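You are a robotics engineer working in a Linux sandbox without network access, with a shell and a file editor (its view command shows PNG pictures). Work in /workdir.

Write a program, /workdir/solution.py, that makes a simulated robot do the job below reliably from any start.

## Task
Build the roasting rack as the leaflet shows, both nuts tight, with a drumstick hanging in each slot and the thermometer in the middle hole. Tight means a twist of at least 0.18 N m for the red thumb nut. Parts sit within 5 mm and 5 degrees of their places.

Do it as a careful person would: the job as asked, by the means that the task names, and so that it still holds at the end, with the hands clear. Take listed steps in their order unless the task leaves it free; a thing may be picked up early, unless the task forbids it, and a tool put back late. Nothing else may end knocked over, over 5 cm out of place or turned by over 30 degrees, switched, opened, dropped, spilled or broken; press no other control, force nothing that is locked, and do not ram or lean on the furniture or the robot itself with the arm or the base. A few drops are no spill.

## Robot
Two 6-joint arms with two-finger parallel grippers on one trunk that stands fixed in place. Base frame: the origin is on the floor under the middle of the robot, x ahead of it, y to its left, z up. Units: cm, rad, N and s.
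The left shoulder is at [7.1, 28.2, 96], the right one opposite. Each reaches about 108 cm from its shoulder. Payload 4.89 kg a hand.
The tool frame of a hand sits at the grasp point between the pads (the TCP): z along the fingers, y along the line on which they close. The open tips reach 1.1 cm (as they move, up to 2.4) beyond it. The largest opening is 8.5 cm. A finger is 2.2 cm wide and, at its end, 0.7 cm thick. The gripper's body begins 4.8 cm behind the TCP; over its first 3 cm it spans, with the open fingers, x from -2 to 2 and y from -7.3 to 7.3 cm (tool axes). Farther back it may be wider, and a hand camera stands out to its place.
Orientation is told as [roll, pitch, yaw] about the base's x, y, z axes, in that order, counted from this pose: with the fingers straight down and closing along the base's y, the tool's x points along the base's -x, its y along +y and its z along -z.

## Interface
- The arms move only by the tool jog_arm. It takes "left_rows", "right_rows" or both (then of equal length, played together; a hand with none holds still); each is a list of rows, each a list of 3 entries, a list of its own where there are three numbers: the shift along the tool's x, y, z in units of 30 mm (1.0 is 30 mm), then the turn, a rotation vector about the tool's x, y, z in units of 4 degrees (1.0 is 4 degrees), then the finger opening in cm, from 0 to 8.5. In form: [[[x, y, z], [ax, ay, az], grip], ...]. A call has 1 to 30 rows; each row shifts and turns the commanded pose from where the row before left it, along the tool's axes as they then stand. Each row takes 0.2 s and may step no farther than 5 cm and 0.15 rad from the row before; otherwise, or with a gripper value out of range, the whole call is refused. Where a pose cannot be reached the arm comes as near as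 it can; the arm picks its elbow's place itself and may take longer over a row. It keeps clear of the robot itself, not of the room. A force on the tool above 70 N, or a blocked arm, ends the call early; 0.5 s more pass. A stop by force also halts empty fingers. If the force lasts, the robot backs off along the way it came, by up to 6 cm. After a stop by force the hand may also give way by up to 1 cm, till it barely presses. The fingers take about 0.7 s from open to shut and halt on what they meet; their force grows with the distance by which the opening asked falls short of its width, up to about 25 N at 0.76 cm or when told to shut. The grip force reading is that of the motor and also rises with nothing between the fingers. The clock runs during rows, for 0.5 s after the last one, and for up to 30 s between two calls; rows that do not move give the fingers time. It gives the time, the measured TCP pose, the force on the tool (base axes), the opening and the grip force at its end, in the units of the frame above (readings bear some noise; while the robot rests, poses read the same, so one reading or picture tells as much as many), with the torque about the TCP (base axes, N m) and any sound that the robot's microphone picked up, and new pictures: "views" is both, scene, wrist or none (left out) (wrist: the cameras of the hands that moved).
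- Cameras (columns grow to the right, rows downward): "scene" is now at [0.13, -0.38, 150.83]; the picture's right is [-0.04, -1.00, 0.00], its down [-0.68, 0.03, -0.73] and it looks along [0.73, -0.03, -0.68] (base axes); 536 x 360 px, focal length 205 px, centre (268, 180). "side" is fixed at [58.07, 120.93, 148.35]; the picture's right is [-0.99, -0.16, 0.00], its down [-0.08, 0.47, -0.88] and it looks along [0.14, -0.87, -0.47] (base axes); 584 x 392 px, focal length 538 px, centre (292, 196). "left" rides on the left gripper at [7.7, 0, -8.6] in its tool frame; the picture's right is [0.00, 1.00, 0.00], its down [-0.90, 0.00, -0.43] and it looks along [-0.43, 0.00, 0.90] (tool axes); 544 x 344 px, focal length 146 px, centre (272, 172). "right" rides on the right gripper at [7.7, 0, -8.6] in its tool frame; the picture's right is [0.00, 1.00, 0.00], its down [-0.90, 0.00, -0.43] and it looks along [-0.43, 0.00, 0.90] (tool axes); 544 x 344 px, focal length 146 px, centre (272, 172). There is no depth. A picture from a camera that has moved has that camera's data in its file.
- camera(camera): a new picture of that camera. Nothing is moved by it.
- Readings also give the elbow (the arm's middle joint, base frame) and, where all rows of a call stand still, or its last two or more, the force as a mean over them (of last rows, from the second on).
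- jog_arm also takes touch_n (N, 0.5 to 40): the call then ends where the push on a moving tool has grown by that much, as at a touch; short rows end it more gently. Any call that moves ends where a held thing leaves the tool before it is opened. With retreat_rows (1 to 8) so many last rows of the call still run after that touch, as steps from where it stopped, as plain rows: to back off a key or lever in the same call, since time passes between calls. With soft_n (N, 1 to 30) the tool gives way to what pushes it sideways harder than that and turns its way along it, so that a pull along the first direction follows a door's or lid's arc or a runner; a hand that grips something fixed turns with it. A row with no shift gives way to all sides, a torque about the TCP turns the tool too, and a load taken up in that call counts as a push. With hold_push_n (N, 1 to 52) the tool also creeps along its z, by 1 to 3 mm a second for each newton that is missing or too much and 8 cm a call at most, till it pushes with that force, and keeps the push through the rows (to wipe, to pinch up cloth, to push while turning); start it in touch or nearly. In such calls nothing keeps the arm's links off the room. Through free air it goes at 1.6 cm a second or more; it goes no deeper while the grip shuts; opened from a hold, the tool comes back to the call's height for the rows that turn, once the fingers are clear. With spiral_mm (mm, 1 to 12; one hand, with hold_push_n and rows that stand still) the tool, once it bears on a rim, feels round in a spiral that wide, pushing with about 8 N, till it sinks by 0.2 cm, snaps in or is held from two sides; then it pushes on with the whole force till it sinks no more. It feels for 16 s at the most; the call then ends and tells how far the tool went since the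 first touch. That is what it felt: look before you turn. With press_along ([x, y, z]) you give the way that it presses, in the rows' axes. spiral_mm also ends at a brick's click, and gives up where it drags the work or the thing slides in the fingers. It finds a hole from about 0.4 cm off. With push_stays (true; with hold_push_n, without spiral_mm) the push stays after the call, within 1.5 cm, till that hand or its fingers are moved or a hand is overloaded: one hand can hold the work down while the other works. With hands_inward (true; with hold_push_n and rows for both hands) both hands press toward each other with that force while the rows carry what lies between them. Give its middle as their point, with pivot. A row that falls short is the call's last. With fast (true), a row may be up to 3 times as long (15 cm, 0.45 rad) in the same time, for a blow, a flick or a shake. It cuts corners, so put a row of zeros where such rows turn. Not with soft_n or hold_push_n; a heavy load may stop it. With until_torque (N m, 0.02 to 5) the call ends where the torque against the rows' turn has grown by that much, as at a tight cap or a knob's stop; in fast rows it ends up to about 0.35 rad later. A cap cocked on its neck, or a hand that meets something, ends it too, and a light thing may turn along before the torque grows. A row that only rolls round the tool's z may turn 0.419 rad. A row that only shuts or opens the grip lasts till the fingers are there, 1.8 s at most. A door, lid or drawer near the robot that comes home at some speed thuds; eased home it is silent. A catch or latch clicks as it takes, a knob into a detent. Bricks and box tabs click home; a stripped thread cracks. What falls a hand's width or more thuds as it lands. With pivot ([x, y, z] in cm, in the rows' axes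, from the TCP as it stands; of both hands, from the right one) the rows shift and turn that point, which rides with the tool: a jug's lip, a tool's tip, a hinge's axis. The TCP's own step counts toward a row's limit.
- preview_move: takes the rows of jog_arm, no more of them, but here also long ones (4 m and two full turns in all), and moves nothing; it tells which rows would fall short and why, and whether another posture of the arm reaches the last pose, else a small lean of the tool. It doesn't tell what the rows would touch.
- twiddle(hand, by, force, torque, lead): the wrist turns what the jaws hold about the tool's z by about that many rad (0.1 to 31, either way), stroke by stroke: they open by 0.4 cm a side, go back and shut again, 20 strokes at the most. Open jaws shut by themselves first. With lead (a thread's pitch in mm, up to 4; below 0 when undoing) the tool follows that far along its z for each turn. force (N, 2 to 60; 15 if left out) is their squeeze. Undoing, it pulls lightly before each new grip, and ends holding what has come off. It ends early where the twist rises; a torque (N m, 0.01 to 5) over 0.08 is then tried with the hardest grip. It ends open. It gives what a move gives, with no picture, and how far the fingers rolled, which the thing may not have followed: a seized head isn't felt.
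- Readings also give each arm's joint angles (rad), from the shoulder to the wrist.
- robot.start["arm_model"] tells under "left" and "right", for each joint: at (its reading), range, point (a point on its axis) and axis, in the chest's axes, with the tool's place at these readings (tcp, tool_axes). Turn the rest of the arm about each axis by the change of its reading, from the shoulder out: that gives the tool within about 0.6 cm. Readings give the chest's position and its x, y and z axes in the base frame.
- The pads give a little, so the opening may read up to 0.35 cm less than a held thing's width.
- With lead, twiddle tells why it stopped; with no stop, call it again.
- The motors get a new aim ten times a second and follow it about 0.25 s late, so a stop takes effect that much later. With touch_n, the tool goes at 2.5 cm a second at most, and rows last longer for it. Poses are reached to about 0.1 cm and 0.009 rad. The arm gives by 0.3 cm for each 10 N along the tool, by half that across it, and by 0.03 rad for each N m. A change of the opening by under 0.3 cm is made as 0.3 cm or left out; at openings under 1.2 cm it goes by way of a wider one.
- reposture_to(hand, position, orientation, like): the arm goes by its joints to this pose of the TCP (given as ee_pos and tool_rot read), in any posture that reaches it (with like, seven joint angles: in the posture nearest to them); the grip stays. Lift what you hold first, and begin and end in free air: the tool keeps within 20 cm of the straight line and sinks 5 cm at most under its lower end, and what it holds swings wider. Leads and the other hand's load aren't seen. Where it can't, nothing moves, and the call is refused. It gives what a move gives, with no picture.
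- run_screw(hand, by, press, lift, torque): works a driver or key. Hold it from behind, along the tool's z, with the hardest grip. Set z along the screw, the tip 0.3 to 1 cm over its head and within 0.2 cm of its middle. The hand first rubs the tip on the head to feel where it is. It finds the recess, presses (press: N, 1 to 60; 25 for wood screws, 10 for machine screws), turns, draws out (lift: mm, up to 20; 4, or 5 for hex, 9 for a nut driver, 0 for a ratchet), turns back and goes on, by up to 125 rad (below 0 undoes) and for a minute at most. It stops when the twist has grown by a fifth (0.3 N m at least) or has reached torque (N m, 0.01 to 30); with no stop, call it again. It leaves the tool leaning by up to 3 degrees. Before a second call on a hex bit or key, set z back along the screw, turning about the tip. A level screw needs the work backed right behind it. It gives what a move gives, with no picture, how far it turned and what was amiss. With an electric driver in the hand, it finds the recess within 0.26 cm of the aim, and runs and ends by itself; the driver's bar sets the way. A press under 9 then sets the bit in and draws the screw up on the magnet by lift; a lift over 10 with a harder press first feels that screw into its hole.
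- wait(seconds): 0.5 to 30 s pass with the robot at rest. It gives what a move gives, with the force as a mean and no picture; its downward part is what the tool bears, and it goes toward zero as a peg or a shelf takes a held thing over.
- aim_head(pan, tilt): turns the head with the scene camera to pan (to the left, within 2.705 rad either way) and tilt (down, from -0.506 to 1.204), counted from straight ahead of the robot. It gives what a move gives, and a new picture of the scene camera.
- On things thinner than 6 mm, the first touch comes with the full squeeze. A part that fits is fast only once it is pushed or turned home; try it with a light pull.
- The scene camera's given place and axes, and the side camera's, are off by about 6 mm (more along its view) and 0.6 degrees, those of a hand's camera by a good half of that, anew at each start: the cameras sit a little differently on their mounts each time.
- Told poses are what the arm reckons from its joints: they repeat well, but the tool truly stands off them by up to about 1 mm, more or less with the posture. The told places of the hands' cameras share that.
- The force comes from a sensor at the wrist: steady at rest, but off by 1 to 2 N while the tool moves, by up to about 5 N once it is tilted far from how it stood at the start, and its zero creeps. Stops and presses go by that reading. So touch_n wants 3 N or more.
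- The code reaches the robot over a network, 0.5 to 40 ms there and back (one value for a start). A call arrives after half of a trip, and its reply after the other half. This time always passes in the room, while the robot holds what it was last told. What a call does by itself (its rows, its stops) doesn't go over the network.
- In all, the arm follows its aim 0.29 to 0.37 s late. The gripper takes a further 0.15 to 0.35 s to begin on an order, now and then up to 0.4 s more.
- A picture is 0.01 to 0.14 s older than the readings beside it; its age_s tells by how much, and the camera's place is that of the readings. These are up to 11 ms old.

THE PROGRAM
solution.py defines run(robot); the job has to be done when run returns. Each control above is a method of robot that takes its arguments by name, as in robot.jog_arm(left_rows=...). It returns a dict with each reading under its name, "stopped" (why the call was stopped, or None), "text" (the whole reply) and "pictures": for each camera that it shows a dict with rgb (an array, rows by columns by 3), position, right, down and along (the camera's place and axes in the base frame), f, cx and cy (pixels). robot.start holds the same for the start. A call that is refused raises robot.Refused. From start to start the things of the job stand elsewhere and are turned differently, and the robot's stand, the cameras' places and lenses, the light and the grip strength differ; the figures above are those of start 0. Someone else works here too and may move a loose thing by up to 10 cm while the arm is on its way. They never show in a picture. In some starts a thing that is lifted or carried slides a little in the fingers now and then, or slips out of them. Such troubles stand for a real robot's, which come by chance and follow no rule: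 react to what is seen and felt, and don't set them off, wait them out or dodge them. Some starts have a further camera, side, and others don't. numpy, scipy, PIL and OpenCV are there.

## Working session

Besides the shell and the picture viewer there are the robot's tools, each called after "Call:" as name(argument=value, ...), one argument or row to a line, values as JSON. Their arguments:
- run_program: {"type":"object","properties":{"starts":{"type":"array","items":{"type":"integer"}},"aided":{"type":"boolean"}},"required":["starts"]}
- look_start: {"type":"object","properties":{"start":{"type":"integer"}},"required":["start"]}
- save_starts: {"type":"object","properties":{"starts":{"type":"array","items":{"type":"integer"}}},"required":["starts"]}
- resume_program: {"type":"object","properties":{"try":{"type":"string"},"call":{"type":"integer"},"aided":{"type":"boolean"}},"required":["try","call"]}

Start 0 reads:
time: 0.0
left_ee_pos: [67.15, 33.4, 106.48]
left_tool_rot: [0.0, 0.0, 0.0]
left_wrist_force: [0.0, 0.0, 0.0]
left_torque: [0.0, 0.0, 0.0]
left_finger_gap: 8.51
left_grasp_force: 0.0
left_joint angles: [-0.079, 0.276, 0.0, 1.454, 1.73, 1.571, -0.079]
left_elbow: [17.6, 42.19, 136.89]
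right_ee_pos: [52.52, -19.6, 105.01]
right_tool_rot: [0.0, 0.0, 0.0]
right_wrist_force: [0.0, 0.0, 0.0]
right_torque: [0.0, 0.0, 0.0]
right_finger_gap: 8.51
right_grasp_force: 0.1
right_joint angles: [0.187, 0.042, 0.0, 1.766, 1.808, 1.571, 0.187]
right_elbow: [7.61, -41.01, 138.5]
chest position: [-0.0, -0.01, 96.01]
chest axes: [[1.0, 0.0, 0.0], [0.0, 1.0, 0.0], [0.0, 0.0, 1.0]]
head pan, tilt: [-0.044, 0.745]
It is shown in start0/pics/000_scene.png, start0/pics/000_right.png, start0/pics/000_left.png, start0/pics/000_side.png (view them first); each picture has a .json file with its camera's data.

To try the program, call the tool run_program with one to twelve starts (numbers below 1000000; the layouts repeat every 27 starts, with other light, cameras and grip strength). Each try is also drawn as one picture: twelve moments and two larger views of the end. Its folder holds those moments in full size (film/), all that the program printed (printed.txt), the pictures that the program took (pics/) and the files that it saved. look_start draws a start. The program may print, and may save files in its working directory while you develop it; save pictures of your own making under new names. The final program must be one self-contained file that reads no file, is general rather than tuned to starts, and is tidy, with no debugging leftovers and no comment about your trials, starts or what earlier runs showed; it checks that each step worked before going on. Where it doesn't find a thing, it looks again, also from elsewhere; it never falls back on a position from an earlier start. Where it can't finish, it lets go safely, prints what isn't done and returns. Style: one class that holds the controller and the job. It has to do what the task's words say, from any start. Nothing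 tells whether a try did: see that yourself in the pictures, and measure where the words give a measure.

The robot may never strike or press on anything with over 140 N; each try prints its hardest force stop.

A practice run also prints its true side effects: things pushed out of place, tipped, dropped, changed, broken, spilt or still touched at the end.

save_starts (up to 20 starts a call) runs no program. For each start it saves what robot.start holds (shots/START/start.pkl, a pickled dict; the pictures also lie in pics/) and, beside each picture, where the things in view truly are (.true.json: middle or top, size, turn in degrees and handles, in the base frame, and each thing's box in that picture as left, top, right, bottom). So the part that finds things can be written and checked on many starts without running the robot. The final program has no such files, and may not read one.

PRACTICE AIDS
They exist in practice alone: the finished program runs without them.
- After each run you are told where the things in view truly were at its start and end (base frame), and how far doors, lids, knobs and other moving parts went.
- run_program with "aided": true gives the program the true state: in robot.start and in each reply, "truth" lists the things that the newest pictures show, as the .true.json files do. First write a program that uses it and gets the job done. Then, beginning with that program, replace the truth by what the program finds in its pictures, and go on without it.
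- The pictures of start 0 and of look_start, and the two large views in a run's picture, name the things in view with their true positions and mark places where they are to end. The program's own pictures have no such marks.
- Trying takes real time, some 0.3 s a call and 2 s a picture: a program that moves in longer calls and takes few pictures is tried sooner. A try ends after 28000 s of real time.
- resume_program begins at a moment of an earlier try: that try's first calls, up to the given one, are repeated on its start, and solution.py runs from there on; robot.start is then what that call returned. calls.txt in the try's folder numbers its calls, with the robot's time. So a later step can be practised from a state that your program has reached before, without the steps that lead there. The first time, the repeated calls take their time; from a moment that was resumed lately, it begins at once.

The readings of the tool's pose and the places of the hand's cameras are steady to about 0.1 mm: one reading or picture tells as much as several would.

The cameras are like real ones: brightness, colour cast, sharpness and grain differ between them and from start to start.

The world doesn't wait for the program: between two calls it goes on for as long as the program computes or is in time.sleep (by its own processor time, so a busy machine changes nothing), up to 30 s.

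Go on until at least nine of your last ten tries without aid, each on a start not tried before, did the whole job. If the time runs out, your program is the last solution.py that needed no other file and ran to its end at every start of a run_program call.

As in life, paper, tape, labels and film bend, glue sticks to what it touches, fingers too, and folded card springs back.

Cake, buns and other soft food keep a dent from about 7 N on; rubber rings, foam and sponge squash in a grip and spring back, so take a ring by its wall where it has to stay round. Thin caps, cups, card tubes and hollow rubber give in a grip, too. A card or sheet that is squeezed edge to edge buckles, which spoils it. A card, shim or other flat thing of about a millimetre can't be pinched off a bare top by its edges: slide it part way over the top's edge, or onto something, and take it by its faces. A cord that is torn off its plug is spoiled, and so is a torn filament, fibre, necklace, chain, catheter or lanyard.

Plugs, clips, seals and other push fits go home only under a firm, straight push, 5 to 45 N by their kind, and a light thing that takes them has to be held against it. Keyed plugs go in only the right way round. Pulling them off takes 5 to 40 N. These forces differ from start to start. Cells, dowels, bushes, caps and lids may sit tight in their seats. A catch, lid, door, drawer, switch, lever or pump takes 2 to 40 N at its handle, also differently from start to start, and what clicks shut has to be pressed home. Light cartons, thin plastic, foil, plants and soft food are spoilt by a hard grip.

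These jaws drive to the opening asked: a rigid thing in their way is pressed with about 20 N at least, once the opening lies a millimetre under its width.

```bash
cd /workdir; ls -laR . | head -50; nproc; free -g; python3 -V
```

```text
.:
total 16
drwxr-xr-x  4 agent agent 4096 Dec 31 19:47 .
drwxr-xr-x 22 root  root  4096 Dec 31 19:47 ..
drwxr-xr-x  2 agent agent 4096 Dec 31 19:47 pics
drwxr-xr-x  3 agent agent 4096 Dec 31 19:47 start0

./pics:
total 8
drwxr-xr-x 2 agent agent 4096 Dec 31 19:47 .
drwxr-xr-x 4 agent agent 4096 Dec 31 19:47 ..

./start0:
total 12
drwxr-xr-x 3 agent agent 4096 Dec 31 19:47 .
drwxr-xr-x 4 agent agent 4096 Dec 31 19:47 ..
drwxr-xr-x 2 agent agent 4096 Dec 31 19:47 pics

./start0/pics:
total 1236
drwxr-xr-x 2 agent agent   4096 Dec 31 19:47 .
drwxr-xr-x 3 agent agent   4096 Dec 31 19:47 ..
-rw-r--r-- 1 agent agent    195 Jan  1  1970 000_left.json
-rw-r--r-- 1 agent agent 260393 Jan  1  1970 000_left.png
-rw-r--r-- 1 agent agent    191 Jan  1  1970 000_right.json
-rw-r--r-- 1 agent agent 268102 Jan  1  1970 000_right.png
-rw-r--r-- 1 agent agent    195 Jan  1  1970 000_scene.json
-rw-r--r-- 1 agent agent 319294 Jan  1  1970 000_scene.png
-rw-r--r-- 1 agent agent    198 Jan  1  1970 000_side.json
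-rw-r--r-- 1 agent agent 388707 Jan  1  1970 000_side.png
2
               total        used        free      shared  buff/cache   available
Mem:               3           0           3           0           0           3
Swap:              0           0           0
Python 3.13.15
```

View /workdir/start0/pics/000_scene.png

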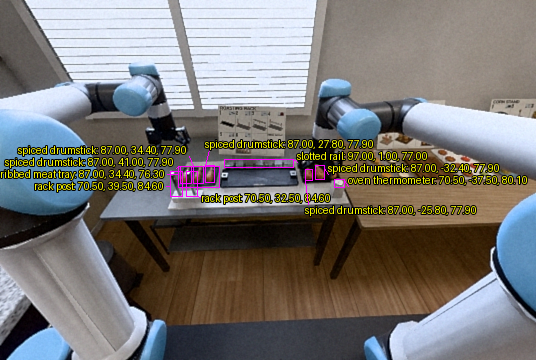

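View /workdir/start0/pics/000_right.png

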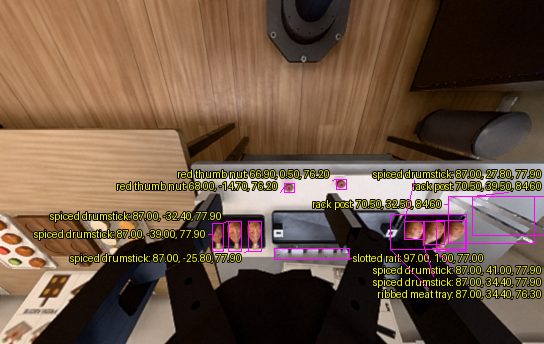

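View /workdir/start0/pics/000_left.png

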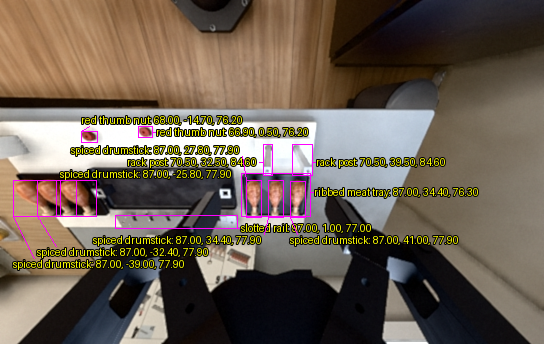

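View /workdir/start0/pics/000_side.png

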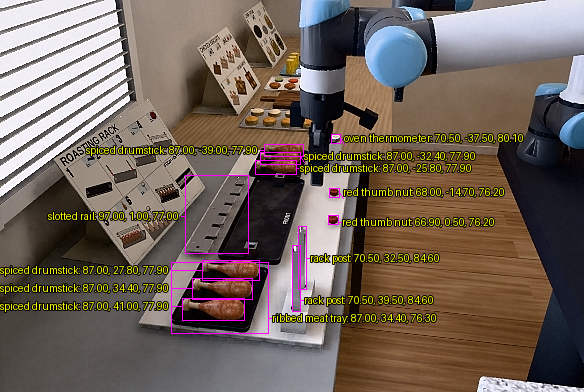

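Call:
save_starts(
  starts=[0,1,2,3,4,5,6,7,8,9,10,11,12,13],
)

```text
shots/0: start.pkl, pics/000_scene.true.json, pics/000_right.true.json, pics/000_left.true.json, pics/000_side.true.json
shots/1: start.pkl, pics/000_scene.true.json, pics/000_right.true.json, pics/000_left.true.json, pics/000_side.true.json
shots/2: start.pkl, pics/000_scene.true.json, pics/000_right.true.json, pics/000_left.true.json, pics/000_side.true.json
shots/3: start.pkl, pics/000_scene.true.json, pics/000_right.true.json, pics/000_left.true.json, pics/000_side.true.json
shots/4: start.pkl, pics/000_scene.true.json, pics/000_right.true.json, pics/000_left.true.json, pics/000_side.true.json
shots/5: start.pkl, pics/000_scene.true.json, pics/000_right.true.json, pics/000_left.true.json, pics/000_side.true.json
shots/6: start.pkl, pics/000_scene.true.json, pics/000_right.true.json, pics/000_left.true.json, pics/000_side.true.json
shots/7: start.pkl, pics/000_scene.true.json, pics/000_right.true.json, pics/000_left.true.json, pics/000_side.true.json
shots/8: start.pkl, pics/000_scene.true.json, pics/000_right.true.json, pics/000_left.true.json, pics/000_side.true.json
shots/9: start.pkl, pics/000_scene.true.json, pics/000_right.true.json, pics/000_left.true.json, pics/000_side.true.json
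shots/10: start.pkl, pics/000_scene.true.json, pics/000_right.true.json, pics/000_left.true.json, pics/000_side.true.json
shots/11: start.pkl, pics/000_scene.true.json, pics/000_right.true.json, pics/000_left.true.json, pics/000_side.true.json
shots/12: start.pkl, pics/000_scene.true.json, pics/000_right.true.json, pics/000_left.true.json, pics/000_side.true.json
shots/13: start.pkl, pics/000_scene.true.json, pics/000_right.true.json, pics/000_left.true.json, pics/000_side.true.json
```

```bash
cd /workdir; cat start0/pics/*.json; python3 -c "
import cv2, scipy, numpy, PIL; print(cv2.__version__, scipy.__version__, numpy.__version__, PIL.__version__)"; pip list 2>/dev/null
```

```text
{"position": [59.39, 33.47, 115.07], "right": [0.0006, 1.0, -0.0005], "down": [0.9022, -0.0003, 0.4312], "along": [0.4312, -0.0007, -0.9022], "f": 145.7, "cx": 272.0, "cy": 172.0, "age_s": 0.016}{"position": [44.89, -19.67, 113.6], "right": [0.0011, 1.0, 0.0], "down": [0.9026, -0.0011, 0.4307], "along": [0.4307, -0.0005, -0.9026], "f": 145.7, "cx": 272.0, "cy": 172.0, "age_s": 0.027}{"position": [0.13, -0.38, 150.83], "right": [-0.0431, -0.9991, 0.0], "down": [-0.678, 0.0292, -0.7344], "along": [0.7338, -0.0316, -0.6787], "f": 205.0, "cx": 268.0, "cy": 180.0, "age_s": 0.029}{"position": [58.07, 120.93, 148.35], "right": [-0.9868, -0.1618, 0.0], "down": [-0.0767, 0.4679, -0.8805], "along": [0.1425, -0.8688, -0.4741], "f": 538.5, "cx": 292.0, "cy": 196.0, "age_s": 0.047}4.12.0 1.16.1 2.3.5 12.3.0
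```

```bash
cd /workdir; ls shots/0 shots/0/pics; for c in scene right left side; do echo == $c; cat shots/0/pics/000_$c.true.json; echo; done; python3 -c "
import pickle
d=pickle.load(open('shots/0/start.pkl','rb'))
for k,v in d.items():
    if k=='pictures':
        for c,p in v.items(): print(c,{a:(b.shape if hasattr(b,'shape') and a=='rgb' else b) for a,b in p.items()})
    else: print(k,':',v)
"
```

```text
shots/0:
pics
start.pkl

shots/0/pics:
000_left.json
000_left.png
000_left.true.json
000_right.json
000_right.png
000_right.true.json
000_scene.json
000_scene.png
000_scene.true.json
000_side.json
000_side.png
000_side.true.json
== scene
{"time_s": 0.0, "things": [{"name": "rack post", "centre": [70.5, 39.5, 84.6], "size": [1.4, 1.4, 17.6], "yaw": -90.0, "tilt": 0, "foot_top_z": [75.8, 93.4], "box": [170, 171, 182, 196]}, {"name": "rack post", "centre": [70.5, 32.5, 84.6], "size": [1.4, 1.4, 17.6], "yaw": -90.0, "tilt": 0, "foot_top_z": [75.8, 93.4], "box": [186, 171, 197, 196]}, {"name": "slotted rail", "centre": [97.0, 1.0, 77.0], "size": [40.4, 5.7, 0.5], "yaw": -90.0, "tilt": 0, "foot_top_z": [76.8, 77.3], "box": [224, 159, 293, 167]}, {"name": "spiced drumstick", "centre": [87.0, 41.0, 77.9], "size": [4.3, 4.3, 12.6], "yaw": -90.0, "tilt": 90, "foot_top_z": [75.2, 80.5], "box": [180, 166, 191, 183]}, {"name": "spiced drumstick", "centre": [87.0, 34.4, 77.9], "size": [4.3, 4.3, 12.6], "yaw": -90.0, "tilt": 90, "foot_top_z": [75.2, 80.5], "box": [193, 166, 203, 183]}, {"name": "spiced drumstick", "centre": [87.0, 27.8, 77.9], "size": [4.3, 4.3, 12.6], "yaw": -90.0, "tilt": 90, "foot_top_z": [75.2, 80.5], "box": [205, 165, 214, 182]}, {"name": "spiced drumstick", "centre": [87.0, -25.8, 77.9], "size": [4.3, 4.3, 12.6], "yaw": -90.0, "tilt": 90, "foot_top_z":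 [75.2, 80.5], "box": [305, 169, 312, 180]}, {"name": "spiced drumstick", "centre": [87.0, -32.4, 77.9], "size": [4.3, 4.3, 12.6], "yaw": -90.0, "tilt": 90, "foot_top_z": [75.2, 80.5], "box": [315, 165, 324, 179]}, {"name": "spiced drumstick", "centre": [87.0, -39.0, 77.9], "size": [4.3, 4.3, 12.6], "yaw": -90.0, "tilt": 90, "foot_top_z": [75.2, 80.5]}, {"name": "oven thermometer", "centre": [70.5, -37.5, 80.1], "size": [4.2, 4.2, 8.1], "yaw": -90.0, "tilt": 0, "foot_top_z": [76.1, 84.2], "box": [334, 179, 344, 187]}, {"name": "red thumb nut", "centre": [66.9, 0.5, 76.2], "size": [2.6, 2.6, 1.6], "yaw": -21.0, "tilt": 0, "foot_top_z": [75.4, 77.0]}, {"name": "red thumb nut", "centre": [68.0, -14.7, 76.2], "size": [2.6, 2.6, 1.6], "yaw": -77.0, "tilt": 0, "foot_top_z": [75.4, 77.0]}, {"name": "ribbed meat tray", "centre": [87.0, 34.4, 76.3], "size": [20.4, 16.0, 1.9], "yaw": -90.0, "tilt": 0, "foot_top_z": [75.4, 77.3], "box": [178, 166, 219, 187]}]}
== right
{"time_s": 0.0, "things": [{"name": "rack post", "centre": [70.5, 39.5, 84.6], "size": [1.4, 1.4, 17.6], "yaw": -90.0, "tilt": 0, "foot_top_z": [75.8, 93.4], "box": [472, 196, 544, 235]}, {"name": "rack post", "centre": [70.5, 32.5, 84.6], "size": [1.4, 1.4, 17.6], "yaw": -90.0, "tilt": 0, "foot_top_z": [75.8, 93.4], "box": [448, 196, 534, 243]}, {"name": "slotted rail", "centre": [97.0, 1.0, 77.0], "size": [40.4, 5.7, 0.5], "yaw": -90.0, "tilt": 0, "foot_top_z": [76.8, 77.3], "box": [274, 248, 349, 259]}, {"name": "spiced drumstick", "centre": [87.0, 41.0, 77.9], "size": [4.3, 4.3, 12.6], "yaw": -90.0, "tilt": 90, "foot_top_z": [75.2, 80.5], "box": [436, 220, 465, 251]}, {"name": "spiced drumstick", "centre": [87.0, 34.4, 77.9], "size": [4.3, 4.3, 12.6], "yaw": -90.0, "tilt": 90, "foot_top_z": [75.2, 80.5], "box": [423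, 221, 444, 244]}, {"name": "spiced drumstick", "centre": [87.0, 27.8, 77.9], "size": [4.3, 4.3, 12.6], "yaw": -90.0, "tilt": 90, "foot_top_z": [75.2, 80.5], "box": [404, 221, 424, 239]}, {"name": "spiced drumstick", "centre": [87.0, -25.8, 77.9], "size": [4.3, 4.3, 12.6], "yaw": -90.0, "tilt": 90, "foot_top_z": [75.2, 80.5], "box": [248, 221, 261, 251]}, {"name": "spiced drumstick", "centre": [87.0, -32.4, 77.9], "size": [4.3, 4.3, 12.6], "yaw": -90.0, "tilt": 90, "foot_top_z": [75.2, 80.5], "box": [228, 221, 241, 251]}, {"name": "spiced drumstick", "centre": [87.0, -39.0, 77.9], "size": [4.3, 4.3, 12.6], "yaw": -90.0, "tilt": 90, "foot_top_z": [75.2, 80.5], "box": [212, 223, 223, 251]}, {"name": "oven thermometer", "centre": [70.5, -37.5, 80.1], "size": [4.2, 4.2, 8.1], "yaw": -90.0, "tilt": 0, "foot_top_z": [76.1, 84.2]}, {"name": "red thumb nut", "centre": [66.9, 0.5, 76.2], "size": [2.6, 2.6, 1.6], "yaw": -21.0, "tilt": 0, "foot_top_z": [75.4, 77.0], "box": [336, 179, 346, 189]}, {"name": "red thumb nut", "centre": [68.0, -14.7, 76.2], "size": [2.6, 2.6, 1.6], "yaw": -77.0, "tilt": 0, "foot_top_z": [75.4, 77.0], "box": [284, 183, 294, 192]}, {"name": "ribbed meat tray", "centre": [87.0, 34.4, 76.3], "size": [20.4, 16.0, 1.9], "yaw": -90.0, "tilt": 0, "foot_top_z": [75.4, 77.3], "box": [390, 214, 466, 249]}]}
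== left
{"time_s": 0.0, "things": [{"name": "rack post", "centre": [70.5, 39.5, 84.6], "size": [1.4, 1.4, 17.6], "yaw": -90.0, "tilt": 0, "foot_top_z": [75.8, 93.4], "box": [292, 144, 312, 175]}, {"name": "rack post", "centre": [70.5, 32.5, 84.6], "size": [1.4, 1.4, 17.6], "yaw": -90.0, "tilt": 0, "foot_top_z": [75.8, 93.4], "box": [263, 144, 272, 175]}, {"name": "slotted rail", "centre": [97.0, 1.0, 77.0], "size": [40.4, 5.7, 0.5], "yaw": -90.0, "tilt": 0, "foot_top_z": [76.8, 77.3], "box": [115, 215, 237, 228]}, {"name": "spiced drumstick", "centre": [87.0, 41.0, 77.9], "size": [4.3, 4.3, 12.6], "yaw": -90.0, "tilt": 90, "foot_top_z": [75.2, 80.5], "box": [290, 181, 305, 217]}, {"name": "spiced drumstick", "centre": [87.0, 34.4, 77.9], "size": [4.3, 4.3, 12.6], "yaw": -90.0, "tilt": 90, "foot_top_z": [75.2, 80.5], "box": [268, 180, 283, 217]}, {"name": "spiced drumstick", "centre": [87.0, 27.8, 77.9], "size": [4.3, 4.3, 12.6], "yaw": -90.0, "tilt": 90, "foot_top_z": [75.2, 80.5], "box": [246, 180, 261, 217]}, {"name": "spiced drumstick", "centre": [87.0, -25.8, 77.9], "size": [4.3, 4.3, 12.6], "yaw": -90.0, "tilt": 90, "foot_top_z": [75.2, 80.5], "box": [60, 180, 96, 216]}, {"name": "spiced drumstick", "centre": [87.0, -32.4, 77.9], "size": [4.3, 4.3, 12.6], "yaw": -90.0, "tilt": 90, "foot_top_z": [75.2, 80.5], "box": [37, 180, 76, 216]}, {"name": "spiced drumstick", "centre": [87.0, -39.0, 77.9], "size": [4.3, 4.3, 12.6], "yaw": -90.0, "tilt": 90, "foot_top_z": [75.2, 80.5], "box": [13, 180, 56, 216]}, {"name": "oven thermometer", "centre": [70.5, -37.5, 80.1], "size": [4.2, 4.2, 8.1], "yaw": -90.0, "tilt": 0, "foot_top_z": [76.1, 84.2]}, {"name": "red thumb nut", "centre": [66.9, 0.5, 76.2], "size": [2.6, 2.6, 1.6], "yaw": -21.0, "tilt": 0, "foot_top_z": [75.4, 77.0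], "box": [138, 126, 152, 137]}, {"name": "red thumb nut", "centre": [68.0, -14.7, 76.2], "size": [2.6, 2.6, 1.6], "yaw": -77.0, "tilt": 0, "foot_top_z": [75.4, 77.0], "box": [81, 131, 97, 142]}, {"name": "ribbed meat tray", "centre": [87.0, 34.4, 76.3], "size": [20.4, 16.0, 1.9], "yaw": -90.0, "tilt": 0, "foot_top_z": [75.4, 77.3], "box": [241, 173, 310, 216]}]}
== side
{"time_s": 0.0, "things": [{"name": "rack post", "centre": [70.5, 39.5, 84.6], "size": [1.4, 1.4, 17.6], "yaw": -90.0, "tilt": 0, "foot_top_z": [75.8, 93.4], "box": [292, 245, 300, 311]}, {"name": "rack post", "centre": [70.5, 32.5, 84.6], "size": [1.4, 1.4, 17.6], "yaw": -90.0, "tilt": 0, "foot_top_z": [75.8, 93.4], "box": [298, 226, 306, 289]}, {"name": "slotted rail", "centre": [97.0, 1.0, 77.0], "size": [40.4, 5.7, 0.5], "yaw": -90.0, "tilt": 0, "foot_top_z": [76.8, 77.3], "box": [185, 175, 248, 253]}, {"name": "spiced drumstick", "centre": [87.0, 41.0, 77.9], "size": [4.3, 4.3, 12.6], "yaw": -90.0, "tilt": 90, "foot_top_z": [75.2, 80.5], "box": [182, 298, 244, 320]}, {"name": "spiced drumstick", "centre": [87.0, 34.4, 77.9], "size": [4.3, 4.3, 12.6], "yaw": -90.0, "tilt": 90, "foot_top_z": [75.2, 80.5], "box": [192, 278, 252, 299]}, {"name": "spiced drumstick", "centre": [87.0, 27.8, 77.9], "size": [4.3, 4.3, 12.6], "yaw": -90.0, "tilt": 90, "foot_top_z": [75.2, 80.5], "box": [202, 260, 259, 280]}, {"name": "spiced drumstick", "centre": [87.0, -25.8, 77.9], "size": [4.3, 4.3, 12.6], "yaw": -90.0, "tilt": 90, "foot_top_z": [75.2, 80.5], "box": [255, 160, 296, 174]}, {"name": "spiced drumstick", "centre": [87.0, -32.4, 77.9], "size": [4.3, 4.3, 12.6], "yaw": -90.0, "tilt": 90, "foot_top_z": [75.2, 80.5], "box": [260, 152, 300, 164]}, {"name": "spiced drumstick", "centre": [87.0, -39.0, 77.9], "size":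 [4.3, 4.3, 12.6], "yaw": -90.0, "tilt": 90, "foot_top_z": [75.2, 80.5], "box": [264, 144, 303, 156]}, {"name": "oven thermometer", "centre": [70.5, -37.5, 80.1], "size": [4.2, 4.2, 8.1], "yaw": -90.0, "tilt": 0, "foot_top_z": [76.1, 84.2], "box": [331, 134, 340, 143]}, {"name": "red thumb nut", "centre": [66.9, 0.5, 76.2], "size": [2.6, 2.6, 1.6], "yaw": -21.0, "tilt": 0, "foot_top_z": [75.4, 77.0], "box": [328, 215, 338, 224]}, {"name": "red thumb nut", "centre": [68.0, -14.7, 76.2], "size": [2.6, 2.6, 1.6], "yaw": -77.0, "tilt": 0, "foot_top_z": [75.4, 77.0], "box": [329, 188, 339, 197]}, {"name": "ribbed meat tray", "centre": [87.0, 34.4, 76.3], "size": [20.4, 16.0, 1.9], "yaw": -90.0, "tilt": 0, "foot_top_z": [75.4, 77.3], "box": [171, 262, 268, 333]}]}
stopped : None
text : time: 0.0
left_ee_pos: [67.15, 33.4, 106.48]
left_tool_rot: [0.0, 0.0, 0.0]
left_wrist_force: [0.0, 0.0, 0.0]
left_torque: [0.0, 0.0, 0.0]
left_finger_gap: 8.51
left_grasp_force: 0.0
left_joint angles: [-0.079, 0.276, 0.0, 1.454, 1.73, 1.571, -0.079]
left_elbow: [17.6, 42.19, 136.89]
right_ee_pos: [52.52, -19.6, 105.01]
right_tool_rot: [0.0, 0.0, 0.0]
right_wrist_force: [0.0, 0.0, 0.0]
right_torque: [0.0, 0.0, 0.0]
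right_finger_gap: 8.51
right_grasp_force: 0.1
right_joint angles: [0.187, 0.042, 0.0, 1.766, 1.808, 1.571, 0.187]
right_elbow: [7.61, -41.01, 138.5]
chest position: [-0.0, -0.01, 96.01]
chest axes: [[1.0, 0.0, 0.0], [0.0, 1.0, 0.0], [0.0, 0.0, 1.0]]
head pan, tilt: [-0.044, 0.745]
time : 0.0
left_ee_pos : [67.15, 33.4, 106.48]
left_tool_rot : [0.0, 0.0, 0.0]
left_wrist_force : [0.0, 0.0, 0.0]
left_torque : [0.0, 0.0, 0.0]
left_finger_gap : 8.51
left_grasp_force : 0.0
left_joint angles : [-0.079, 0.276, 0.0, 1.454, 1.73, 1.571, -0.079]
left_elbow : [17.6, 42.19, 136.89]
right_ee_pos : [52.52, -19.6, 105.01]
right_tool_rot : [0.0, 0.0, 0.0]
right_wrist_force : [0.0, 0.0, 0.0]
right_torque : [0.0, 0.0, 0.0]
right_finger_gap : 8.51
right_grasp_force : 0.1
right_joint angles : [0.187, 0.042, 0.0, 1.766, 1.808, 1.571, 0.187]
right_elbow : [7.61, -41.01, 138.5]
chest position : [-0.0, -0.01, 96.01]
chest axes : [[1.0, 0.0, 0.0], [0.0, 1.0, 0.0], [0.0, 0.0, 1.0]]
head pan, tilt : [-0.044, 0.745]
scene {'position': array([ 1.3000e-01, -3.8000e-01,  1.5083e+02]), 'right': array([-0.0431, -0.9991,  0.    ]), 'down': array([-0.678 ,  0.0292, -0.7344]), 'along': array([ 0.7338, -0.0316, -0.6787]), 'f': 205.0, 'cx': 268.0, 'cy': 180.0, 'age_s': 0.029, 'rgb': (360, 536, 3)}
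right {'position': array([ 44.89, -19.67, 113.6 ]), 'right': array([0.0011, 1.    , 0.    ]), 'down': array([ 0.9026, -0.0011,  0.4307]), 'along': array([ 4.307e-01, -5.000e-04, -9.026e-01]), 'f': 145.7, 'cx': 272.0, 'cy': 172.0, 'age_s': 0.027, 'rgb': (344, 544, 3)}
left {'position': array([ 59.39,  33.47, 115.07]), 'right': array([ 6.e-04,  1.e+00, -5.e-04]), 'down': array([ 9.022e-01, -3.000e-04,  4.312e-01]), 'along': array([ 4.312e-01, -7.000e-04, -9.022e-01]), 'f': 145.7, 'cx': 272.0, 'cy': 172.0, 'age_s': 0.016, 'rgb': (344, 544, 3)}
side {'position': array([ 58.07, 120.93, 148.35]), 'right': array([-0.9868, -0.1618,  0.    ]), 'down': array([-0.0767,  0.4679, -0.8805]), 'along': array([ 0.1425, -0.8688, -0.4741]), 'f': 538.5, 'cx': 292.0, 'cy': 196.0, 'age_s': 0.047, 'rgb': (392, 584, 3)}
arm_model : {'left': {'at': [-0.07941, 0.27576, 0.0, 1.45421, 1.73014, 1.57045, -0.07871], 'range': [[-2.96706, 2.96706], [-1.65806, 1.95477], [0.0, 0.0], [0.03491, 2.86234], [-1.15192, 4.76475], [-2.96706, 2.96706], [-3.05433, 3.05433]], 'point': [[6.0, 42.0, 0.0], [7.09, 28.24, 0.0], [7.09, 28.24, 0.0], [17.59, 42.22, 40.89], [56.17, 45.29, 34.68], [57.18, 32.63, 34.68], [67.15, 33.42, 24.68]], 'axis': [[0.0, 0.0, -1.0], [-0.0793, 0.9969, 0.0], [0.0, 0.0, 0.0], [-0.0793, 0.9969, 0.0], [0.0793, -0.9969, 0.0], [0.9969, 0.0793, 0.0001], [-0.0001, 0.0004, 1.0]], 'slides': [False, False, False, False, False, False, False], 'tcp': [67.15, 33.41, 10.47], 'tool_axes': [[-1.0, -0.0007, -0.0001], [-0.0007, 1.0, -0.0004], [0.0001, -0.0004, -1.0]]}, 'right': {'at': [0.18605, 0.04154, 0.0, 1.76715, 1.80851, 1.5708, 0.18605], 'range': [[-2.96706, 2.96706], [-1.65806, 1.95477], [0.0, 0.0], [0.03491, 2.86234], [-1.15192, 4.76475], [-2.96706, 2.96706], [-3.05433, 3.05433]], 'point': [[6.0, -42.0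, 0.0], [3.45, -28.44, 0.0], [3.45, -28.44, 0.0], [7.6, -40.99, 42.46], [45.04, -33.94, 33.23], [42.69, -21.46, 33.23], [52.52, -19.61, 23.23]], 'axis': [[0.0, 0.0, 1.0], [-0.185, 0.9827, 0.0], [0.0, 0.0, 0.0], [-0.185, 0.9827, 0.0], [0.185, -0.9827, 0.0], [-0.9827, -0.185, 0.0002], [-0.0002, -0.0001, -1.0]], 'slides': [False, False, False, False, False, False, False], 'tcp': [52.52, -19.61, 9.02], 'tool_axes': [[-1.0, 0.0, 0.0002], [0.0, 1.0, -0.0001], [-0.0002, -0.0001, -1.0]]}}
```

```bash
cd /workdir; mkdir -p tools v; cat > tools/summ.py <<'E'
import json,glob,pickle,sys,os
import numpy as np
for s in sorted(int(x) for x in os.listdir('shots')):
    d=pickle.load(open(f'shots/{s}/start.pkl','rb'))
    T={}
    for f in glob.glob(f'shots/{s}/pics/*.true.json'):
        for t in json.load(open(f))['things']:
            T[(t['name'],tuple(t['centre']))]=t
    print('==',s,list(d['pictures']),'L',d['left_ee_pos'],d['left_tool_rot'],'R',d['right_ee_pos'],d['right_tool_rot'],'chest',d['chest position'],d['head pan, tilt'],{c:(p['rgb'].shape,p['f']) for c,p in d['pictures'].items()})
    for k,t in sorted(T.items()):
        print('   ',t['name'],t['centre'],t['size'],t['yaw'],t['tilt'],t['foot_top_z'],{a:b for a,b in t.items() if a not in('name','centre','size','yaw','tilt','foot_top_z','box')})
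E
python3 tools/summ.py | head -150
python3 -c "
from PIL import Image
im=Image.open('shots/0/pics/000_side.png').crop((40,80,380,360)).resize((1360,1120),Image.LANCZOS); im.save('v/a.png')"
```

```text
== 0 ['scene', 'right', 'left', 'side'] L [67.15, 33.4, 106.48] [0.0, 0.0, 0.0] R [52.52, -19.6, 105.01] [0.0, 0.0, 0.0] chest [-0.0, -0.01, 96.01] [-0.044, 0.745] {'scene': ((360, 536, 3), 205.0), 'right': ((344, 544, 3), 145.7), 'left': ((344, 544, 3), 145.7), 'side': ((392, 584, 3), 538.5)}
    oven thermometer [70.5, -37.5, 80.1] [4.2, 4.2, 8.1] -90.0 0 [76.1, 84.2] {}
    rack post [70.5, 32.5, 84.6] [1.4, 1.4, 17.6] -90.0 0 [75.8, 93.4] {}
    rack post [70.5, 39.5, 84.6] [1.4, 1.4, 17.6] -90.0 0 [75.8, 93.4] {}
    red thumb nut [66.9, 0.5, 76.2] [2.6, 2.6, 1.6] -21.0 0 [75.4, 77.0] {}
    red thumb nut [68.0, -14.7, 76.2] [2.6, 2.6, 1.6] -77.0 0 [75.4, 77.0] {}
    ribbed meat tray [87.0, 34.4, 76.3] [20.4, 16.0, 1.9] -90.0 0 [75.4, 77.3] {}
    slotted rail [97.0, 1.0, 77.0] [40.4, 5.7, 0.5] -90.0 0 [76.8, 77.3] {}
    spiced drumstick [87.0, -39.0, 77.9] [4.3, 4.3, 12.6] -90.0 90 [75.2, 80.5] {}
    spiced drumstick [87.0, -32.4, 77.9] [4.3, 4.3, 12.6] -90.0 90 [75.2, 80.5] {}
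    spiced drumstick [87.0, -25.8, 77.9] [4.3, 4.3, 12.6] -90.0 90 [75.2, 80.5] {}
    spiced drumstick [87.0, 27.8, 77.9] [4.3, 4.3, 12.6] -90.0 90 [75.2, 80.5] {}
    spiced drumstick [87.0, 34.4, 77.9] [4.3, 4.3, 12.6] -90.0 90 [75.2, 80.5] {}
    spiced drumstick [87.0, 41.0, 77.9] [4.3, 4.3, 12.6] -90.0 90 [75.2, 80.5] {}
== 1 ['scene', 'right', 'left', 'side'] L [55.5, 24.8, 107.2] [-0.002, 0.0, 0.002] R [53.02, -18.17, 103.04] [0.0, 0.0, 0.0] chest [0.0, 0.0, 96.01] [-0.173, 0.728] {'scene': ((360, 536, 3), 237.7), 'right': ((344, 544, 3), 145.7), 'left': ((344, 544, 3), 145.7), 'side': ((392, 584, 3), 501.1)}
    oven thermometer [75.5, -37.5, 80.1] [4.2, 4.2, 8.1] -90.0 0 [76.1, 84.2] {}
    rack post [75.5, 32.5, 84.6] [1.4, 1.4, 17.6] -90.0 0 [75.8, 93.4] {}
    rack post [75.5, 39.5, 84.6] [1.4, 1.4, 17.6] -90.0 0 [75.8, 93.4] {}
    red thumb nut [69.9, -7.6, 76.2] [2.6, 2.6, 1.6] -59.0 0 [75.4, 77.0] {}
    red thumb nut [72.1, -32.4, 76.2] [2.6, 2.6, 1.6] 166.0 0 [75.4, 77.0] {}
    slotted rail [102.0, 1.0, 77.0] [40.4, 5.7, 0.5] -90.0 0 [76.8, 77.3] {}
    spiced drumstick [92.0, -39.0, 77.9] [4.3, 4.3, 12.6] -90.0 90 [75.2, 80.5] {}
    spiced drumstick [92.0, -32.4, 77.9] [4.3, 4.3, 12.6] -90.0 90 [75.2, 80.5] {}
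    spiced drumstick [92.0, -25.8, 77.9] [4.3, 4.3, 12.6] -90.0 90 [75.2, 80.5] {}
    spiced drumstick [92.0, 27.8, 77.9] [4.3, 4.3, 12.6] -90.0 90 [75.2, 80.5] {}
    spiced drumstick [92.0, 34.4, 77.9] [4.3, 4.3, 12.6] -90.0 90 [75.2, 80.5] {}
    spiced drumstick [92.0, 41.0, 77.9] [4.3, 4.3, 12.6] -90.0 90 [75.2, 80.5] {}
== 2 ['scene', 'right', 'left', 'side'] L [52.02, 20.99, 111.85] [0.0, -0.002, 0.0] R [56.73, -26.71, 101.12] [0.0, 0.0, 0.0] chest [-0.01, 0.01, 96.0] [0.059, 0.768] {'scene': ((360, 536, 3), 253.3), 'right': ((344, 544, 3), 145.7), 'left': ((344, 544, 3), 145.7), 'side': ((392, 584, 3), 538.5)}
    oven thermometer [70.5, -37.5, 80.1] [4.2, 4.2, 8.1] -90.0 0 [76.1, 84.2] {}
    rack post [70.5, 32.5, 84.6] [1.4, 1.4, 17.6] -90.0 0 [75.8, 93.4] {}
    rack post [70.5, 39.5, 84.6] [1.4, 1.4, 17.6] -90.0 0 [75.8, 93.4] {}
    red thumb nut [67.8, -31.0, 76.2] [2.6, 2.6, 1.6] -41.0 0 [75.4, 77.0] {}
    red thumb nut [70.2, -5.4, 76.2] [2.6, 2.6, 1.6] 131.0 0 [75.4, 77.0] {}
    ribbed meat tray [87.0, -32.4, 76.3] [20.4, 16.0, 1.9] -90.0 0 [75.4, 77.3] {}
    slotted rail [97.0, 1.0, 77.0] [40.4, 5.7, 0.5] -90.0 0 [76.8, 77.3] {}
    spiced drumstick [87.0, -39.0, 77.9] [4.3, 4.3, 12.6] -90.0 90 [75.2, 80.5] {}
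    spiced drumstick [87.0, -32.4, 77.9] [4.3, 4.3, 12.6] -90.0 90 [75.2, 80.5] {}
    spiced drumstick [87.0, -25.8, 77.9] [4.3, 4.3, 12.6] -90.0 90 [75.2, 80.5] {}
    spiced drumstick [87.0, 27.8, 77.9] [4.3, 4.3, 12.6] -90.0 90 [75.2, 80.5] {}
    spiced drumstick [87.0, 34.4, 77.9] [4.3, 4.3, 12.6] -90.0 90 [75.2, 80.5] {}
    spiced drumstick [87.0, 41.0, 77.9] [4.3, 4.3, 12.6] -90.0 90 [75.2, 80.5] {}
== 3 ['scene', 'right', 'left', 'side'] L [64.47, 38.89, 103.41] [0.0, 0.0, 0.0] R [63.02, -25.46, 111.39] [0.0, 0.0, 0.0] chest [-0.0, -0.0, 95.99] [0.113, 0.775] {'scene': ((360, 536, 3), 243.6), 'right': ((344, 544, 3), 145.7), 'left': ((344, 544, 3), 145.7), 'side': ((392, 584, 3), 530.2)}
    oven thermometer [70.5, -32.5, 80.1] [4.2, 4.2, 8.1] -90.0 0 [76.1, 84.2] {}
    rack post [70.5, 37.5, 84.6] [1.4, 1.4, 17.6] -90.0 0 [75.8, 93.4] {}
    rack post [70.5, 44.5, 84.6] [1.4, 1.4, 17.6] -90.0 0 [75.8, 93.4] {}
    red thumb nut [66.4, -9.8, 76.2] [2.6, 2.6, 1.6] 142.0 0 [75.4, 77.0] {}
    red thumb nut [73.8, -9.7, 76.2] [2.6, 2.6, 1.6] 166.0 0 [75.4, 77.0] {}
    ribbed meat tray [87.0, -27.4, 76.3] [20.4, 16.0, 1.9] -90.0 0 [75.4, 77.3] {}
    ribbed meat tray [87.0, 39.4, 76.3] [20.4, 16.0, 1.9] -90.0 0 [75.4, 77.3] {}
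    slotted rail [97.0, 6.0, 77.0] [40.4, 5.7, 0.5] -90.0 0 [76.8, 77.3] {}
    spiced drumstick [87.0, -34.0, 77.9] [4.3, 4.3, 12.6] -90.0 90 [75.2, 80.5] {}
    spiced drumstick [87.0, -27.4, 77.9] [4.3, 4.3, 12.6] -90.0 90 [75.2, 80.5] {}
    spiced drumstick [87.0, -20.8, 77.9] [4.3, 4.3, 12.6] -90.0 90 [75.2, 80.5] {}
    spiced drumstick [87.0, 32.8, 77.9] [4.3, 4.3, 12.6] -90.0 90 [75.2, 80.5] {}
    spiced drumstick [87.0, 39.4, 77.9] [4.3, 4.3, 12.6] -90.0 90 [75.2, 80.5] {}
    spiced drumstick [87.0, 46.0, 77.9] [4.3, 4.3, 12.6] -90.0 90 [75.2, 80.5] {}
== 4 ['scene', 'right', 'left', 'side'] L [66.7, 43.1, 110.14] [0.0, 0.0, 0.0] R [53.74, -16.18, 111.83] [0.004, 0.002, -0.002] chest [0.01, -0.0, 96.0] [0.157, 0.766] {'scene': ((360, 536, 3), 254.1), 'right': ((344, 544, 3), 145.7), 'left': ((344, 544, 3), 145.7), 'side': ((392, 584, 3), 495.9)}
    oven thermometer [70.5, -27.5, 80.1] [4.2, 4.2, 8.1] -90.0 0 [76.1, 84.2] {}
    rack post [70.5, 42.5, 84.6] [1.4, 1.4, 17.6] -90.0 0 [75.8, 93.4] {}
    rack post [70.5, 49.5, 84.6] [1.4, 1.4, 17.6] -90.0 0 [75.8, 93.4] {}
    red thumb nut [65.7, 15.4, 76.2] [2.6, 2.6, 1.6] 42.0 0 [75.4, 77.0] {}
    red thumb nut [67.6, 9.8, 76.2] [2.6, 2.6, 1.6] -158.0 0 [75.4, 77.0] {}
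    ribbed meat tray [87.0, 44.4, 76.3] [20.4, 16.0, 1.9] -90.0 0 [75.4, 77.3] {}
    slotted rail [97.0, 11.0, 77.0] [40.4, 5.7, 0.5] -90.0 0 [76.8, 77.3] {}
    spiced drumstick [87.0, -29.0, 77.9] [4.3, 4.3, 12.6] -90.0 90 [75.2, 80.5] {}
    spiced drumstick [87.0, -22.4, 77.9] [4.3, 4.3, 12.6] -90.0 90 [75.2, 80.5] {}
    spiced drumstick [87.0, -15.8, 77.9] [4.3, 4.3, 12.6] -90.0 90 [75.2, 80.5] {}
    spiced drumstick [87.0, 37.8, 77.9] [4.3, 4.3, 12.6] -90.0 90 [75.2, 80.5] {}
    spiced drumstick [87.0, 44.4, 77.9] [4.3, 4.3, 12.6] -90.0 90 [75.2, 80.5] {}
    spiced drumstick [87.0, 51.0, 77.9] [4.3, 4.3, 12.6] -90.0 90 [75.2, 80.5] {}
== 5 ['scene', 'right', 'left', 'side'] L [56.88, 17.84, 110.36] [0.0, 0.0, 0.002] R [52.21, -20.36, 111.94] [0.002, -0.002, 0.0] chest [0.01, 0.01, 96.02] [0.012, 0.752] {'scene': ((360, 536, 3), 210.5), 'right': ((344, 544, 3), 145.7), 'left': ((344, 544, 3), 145.7), 'side': ((392, 584, 3), 517.3)}
    oven thermometer [75.5, -42.5, 80.1] [4.2, 4.2, 8.1] -90.0 0 [76.1, 84.2] {}
    rack post [75.5, 27.5, 84.6] [1.4, 1.4, 17.6] -90.0 0 [75.8, 93.4] {}
    rack post [75.5, 34.5, 84.6] [1.4, 1.4, 17.6] -90.0 0 [75.8, 93.4] {}
    red thumb nut [71.4, -25.1, 76.2] [2.6, 2.6, 1.6] -86.0 0 [75.4, 77.0] {}
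    red thumb nut [104.3, -33.1, 76.2] [2.6, 2.6, 1.6] -124.0 0 [75.4, 77.0] {}
    slotted rail [102.1, -4.0, 77.0] [40.4, 5.7, 0.5] -90.0 0 [76.8, 77.3] {}
    spiced drumstick [92.0, -44.0, 77.9] [4.3, 4.3, 12.6] -90.0 90 [75.2, 80.5] {}
    spiced drumstick [92.0, -37.4, 77.9] [4.3, 4.3, 12.6] -90.0 90 [75.2, 80.5] {}
    spiced drumstick [92.0, -30.8, 77.9] [4.3, 4.3, 12.6] -90.0 90 [75.2, 80.5] {}
    spiced drumstick [92.0, 22.8, 77.9] [4.3, 4.3, 12.6] -90.0 90 [75.2, 80.5] {}
    spiced drumstick [92.0, 29.4, 77.9] [4.3, 4.3, 12.6] -90.0 90 [75.2, 80.5] {}
    spiced drumstick [92.0, 36.0, 77.9] [4.3, 4.3, 12.6] -90.0 90 [75.2, 80.5] {}
== 6 ['scene', 'right', 'left', 'side'] L [53.48, 42.36, 109.38] [0.0, 0.0, 0.0] R [54.12, -14.77, 110.72] [-0.002, 0.0, -0.002] chest [0.01, 0.01, 96.0] [0.148, 0.761] {'scene': ((360, 536, 3), 226.1), 'right': ((344, 544, 3), 145.7), 'left': ((344, 544, 3), 145.7), 'side': ((392, 584, 3), 485.1)}
    oven thermometer [70.5, -27.5, 80.1] [4.2, 4.2, 8.1] -90.0 0 [76.1, 84.2] {}
    rack post [70.5, 42.5, 84.6] [1.4, 1.4, 17.6] -90.0 0 [75.8, 93.4] {}
    rack post [70.5, 49.5, 84.6] [1.4, 1.4, 17.6] -90.0 0 [75.8, 93.4] {}
    red thumb nut [72.9, 2.6, 76.2] [2.6, 2.6, 1.6] -148.0 0 [75.4, 77.0] {}
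    red thumb nut [99.2, -12.8, 76.2] [2.6, 2.6, 1.6] -171.0 0 [75.4, 77.0] {}
    slotted rail [97.0, 11.0, 77.0] [40.4, 5.7, 0.5] -90.0 0 [76.8, 77.3] {}
    spiced drumstick [87.0, -29.0, 77.9] [4.3, 4.3, 12.6] -90.0 90 [75.2, 80.5] {}
    spiced drumstick [87.0, -22.4, 77.9] [4.3, 4.3, 12.6] -90.0 90 [75.2, 80.5] {}
    spiced drumstick [87.0, -15.8, 77.9] [4.3, 4.3, 12.6] -90.0 90 [75.2, 80.5] {}
    spiced drumstick [87.0, 37.8, 77.9] [4.3, 4.3, 12.6] -90.0 90 [75.2, 80.5] {}
    spiced drumstick [87.0, 44.4, 77.9] [4.3, 4.3, 12.6] -90.0 90 [75.2, 80.5] {}
    spiced drumstick [87.0, 51.0, 77.9] [4.3, 4.3, 12.6] -90.0 90 [75.2, 80.5] {}
== 7 ['scene', 'right', 'left', 'side'] L [55.65, 22.57, 108.47] [-0.002, 0.0, 0.0] R [51.74, -29.41, 111.27] [0.0, -0.001, 0.0] chest [-0.0, 0.01, 96.01] [-0.058, 0.761] {'scene': ((360, 536, 3), 231.1), 'right': ((344, 544, 3), 145.7), 'left': ((344, 544, 3), 145.7), 'side': ((392, 584, 3), 522.5)}
    oven thermometer [70.5, -42.5, 80.1] [4.2, 4.2, 8.1] -90.0 0 [76.1, 84.2] {}
    rack post [70.5, 27.5, 84.6] [1.4, 1.4, 17.6] -90.0 0 [75.8, 93.4] {}
    rack post [70.5, 34.5, 84.6] [1.4, 1.4, 17.6] -90.0 0 [75.8, 93.4] {}
    red thumb nut [65.3, -18.3, 76.2] [2.6, 2.6, 1.6] 44.0 0 [75.4, 77.0] {}
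    red thumb nut [72.5, -9.8, 76.2] [2.6, 2.6, 1.6] -172.0 0 [75.4, 77.0] {}
    slotted rail [97.0, -4.0, 77.0] [40.4, 5.7, 0.5] -90.0 0 [76.8, 77.3] {}
    spiced drumstick [87.0, -44.0, 77.9] [4.3, 4.3, 12.6] -90.0 90 [75.2, 80.5] {}
    spiced drumstick [87.0, -37.4, 77.9] [4.3, 4.3, 12.6] -90.0 90 [75.2, 80.5] {}
    spiced drumstick [87.0, -30.8, 77.9] [4.3, 4.3, 12.6] -90.0 90 [75.2, 80.5] {}
    spiced drumstick [87.0, 22.8, 77.9] [4.3, 4.3, 12.6] -90.0 90 [75.2, 80.5] {}
    spiced drumstick [87.0, 29.4, 77.9] [4.3, 4.3, 12.6] -90.0 90 [75.2, 80.5] {}
    spiced drumstick [87.0, 36.0, 77.9] [4.3, 4.3, 12.6] -90.0 90 [75.2, 80.5] {}
== 8 ['scene', 'right', 'left', 'side'] L [57.7, 22.63, 104.17] [0.0, 0.0, -0.001] R [50.01, -25.12, 111.65] [0.0, 0.0, 0.0] chest [0.0, -0.01, 95.99] [-0.007, 0.588] {'scene': ((360, 536, 3), 254.6), 'right': ((344, 544, 3), 145.7), 'left': ((344, 544, 3), 145.7), 'side': ((392, 584, 3), 535.2)}
    oven thermometer [75.5, -42.5, 80.1] [4.2, 4.2, 8.1] -90.0 0 [76.1, 84.2] {}
    rack post [75.5, 27.5, 84.6] [1.4, 1.4, 17.6] -90.0 0 [75.8, 93.4] {}
    rack post [75.5, 34.5, 84.6] [1.4, 1.4, 17.6] -90.0 0 [75.8, 93.4] {}
    red thumb nut [72.8, -14.0, 76.2] [2.6, 2.6, 1.6] -82.0 0 [75.4, 77.0] {}
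    red thumb nut [77.4, -10.8, 76.2] [2.6, 2.6, 1.6] -85.0 0 [75.4, 77.0] {}
    slotted rail [102.0, -4.0, 77.0] [40.4, 5.7, 0.5] -90.0 0 [76.8, 77.3] {}
    spiced drumstick [92.0, -44.0, 77.9] [4.3, 4.3, 12.6] -90.0 90 [75.2, 80.5] {}
    spiced drumstick [92.0, -37.4, 77.9] [4.3, 4.3, 12.6] -90.0 90 [75.2, 80.5] {}
    spiced drumstick [92.0, -30.8, 77.9] [4.3, 4.3, 12.6] -90.0 90 [75.2, 80.5] {}
    spiced drumstick [92.0, 22.8, 77.9] [4.3, 4.3, 12.6] -90.0 90 [75.2, 80.5] {}
    spiced drumstick [92.0, 29.4, 77.9] [4.3, 4.3, 12.6] -90.0 90 [75.2, 80.5] {}
    spiced drumstick [92.0, 36.0, 77.9] [4.3, 4.3, 12.6] -90.0 90 [75.2, 80.5] {}
== 9 ['scene', 'right', 'left', 'side'] L [67.18, 35.27, 106.01] [0.0, 0.0, 0.0] R [52.81, -18.55, 105.59] [0.0, 0.002, 0.0] chest [0.0, 0.0, 96.02] [0.059, 0.66] {'scene': ((360, 536, 3), 232.1), 'right': ((344, 544, 3), 145.7), 'left': ((344, 544, 3), 145.7), 'side': ((392, 584, 3), 538.5)}
    oven thermometer [70.5, -32.5, 80.1] [4.2, 4.2, 8.1] -90.0 0 [76.1, 84.2] {}
    rack post [70.5, 37.5, 84.6] [1.4, 1.4, 17.6] -90.0 0 [75.8, 93.4] {}
    rack post [70.5, 44.5, 84.6] [1.4, 1.4, 17.6] -90.0 0 [75.8, 93.4] {}
    red thumb nut [69.0, -5.5, 76.2] [2.6, 2.6, 1.6] -76.0 0 [75.4, 77.0] {}
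    red thumb nut [100.6, -22.6, 76.2] [2.6, 2.6, 1.6] 48.0 0 [75.4, 77.0] {}
    ribbed meat tray [87.0, 39.4, 76.3] [20.4, 16.0, 1.9] -90.0 0 [75.4, 77.3] {}
    slotted rail [97.0, 6.0, 77.0] [40.4, 5.7, 0.5] -90.0 0 [76.8, 77.3] {}
    spiced drumstick [87.0, -34.0, 77.9] [4.3, 4.3, 12.6] -90.0 90 [75.2, 80.5] {}
    spiced drumstick [87.0, -27.4, 77.9] [4.3, 4.3, 12.6] -90.0 90 [75.2, 80.5] {}
    spiced drumstick [87.0, -20.8, 77.9] [4.3, 4.3, 12.6] -90.0 90 [75.2, 80.5] {}
    spiced drumstick [87.0, 32.8, 77.9] [4.3, 4.3, 12.6] -90.0 90 [75.2, 80.5] {}
    spiced drumstick [87.0, 39.4, 77.9] [4.3, 4.3, 12.6] -90.0 90 [75.2, 80.5] {}
    spiced drumstick [87.0, 46.0, 77.9] [4.3, 4.3, 12.6] -90.0 90 [75.2, 80.5] {}
== 10 ['scene', 'right', 'left', 'side'] L [52.08, 20.77, 110.59] [0.0, 0.0, 0.0] R [59.04, -24.37, 102.12] [0.0, 0.0, 0.0] chest [-0.0, -0.0, 96.0] [-0.017, 0.75] {'scene': ((360, 536, 3), 277.9), 'right': ((344, 544, 3), 145.7), 'left': ((344, 544, 3), 145.7), 'side': ((392, 584, 3), 512.8)}
    drip pan [84.5, -4.0, 77.2] [42.0, 15.0, 3.6] -90.0 0 [75.4, 79.0] {}
    oven thermometer [70.5, -42.5, 80.1] [4.2, 4.2, 8.1] -90.0 0 [76.1, 84.2] {}
    rack post [70.5, 27.5, 84.6] [1.4, 1.4, 17.6] -90.0 0 [75.8, 93.4] {}
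    rack post [70.5, 34.5, 84.6] [1.4, 1.4, 17.6] -90.0 0 [75.8, 93.4] {}
    red thumb nut [71.6, -17.9, 76.2] [2.6, 2.6, 1.6] 178.0 0 [75.4, 77.0] {}
    red thumb nut [72.7, -47.3, 76.2] [2.6, 2.6, 1.6] 89.0 0 [75.4, 77.0] {}
    ribbed meat tray [87.0, -37.4, 76.3] [20.4, 16.0, 1.9] -90.0 0 [75.4, 77.3] {}
    slotted rail [97.0, -4.0, 77.0] [40.4, 5.7, 0.5] -90.0 0 [76.8, 77.3] {}
    spiced drumstick [87.0, -44.0, 77.9] [4.3, 4.3, 12.6] -90.0 90 [75.2, 80.5] {}
    spiced drumstick [87.0, -37.4, 77.9] [4.3, 4.3, 12.6] -90.0 90 [75.2, 80.5] {}
    spiced drumstick [87.0, -30.8, 77.9] [4.3, 4.3, 12.6] -90.0 90 [75.2, 80.5] {}
    spiced drumstick [87.0, 22.8, 77.9] [4.3, 4.3, 12.6] -90.0 90 [75.2, 80.5] {}
    spiced drumstick [87.0, 29.4, 77.9] [4.3, 4.3, 12.6] -90.0 90 [75.2, 80.5] {}Exception ignored on flushing sys.stdout:
BrokenPipeError: [Errno 32] Broken pipe
```

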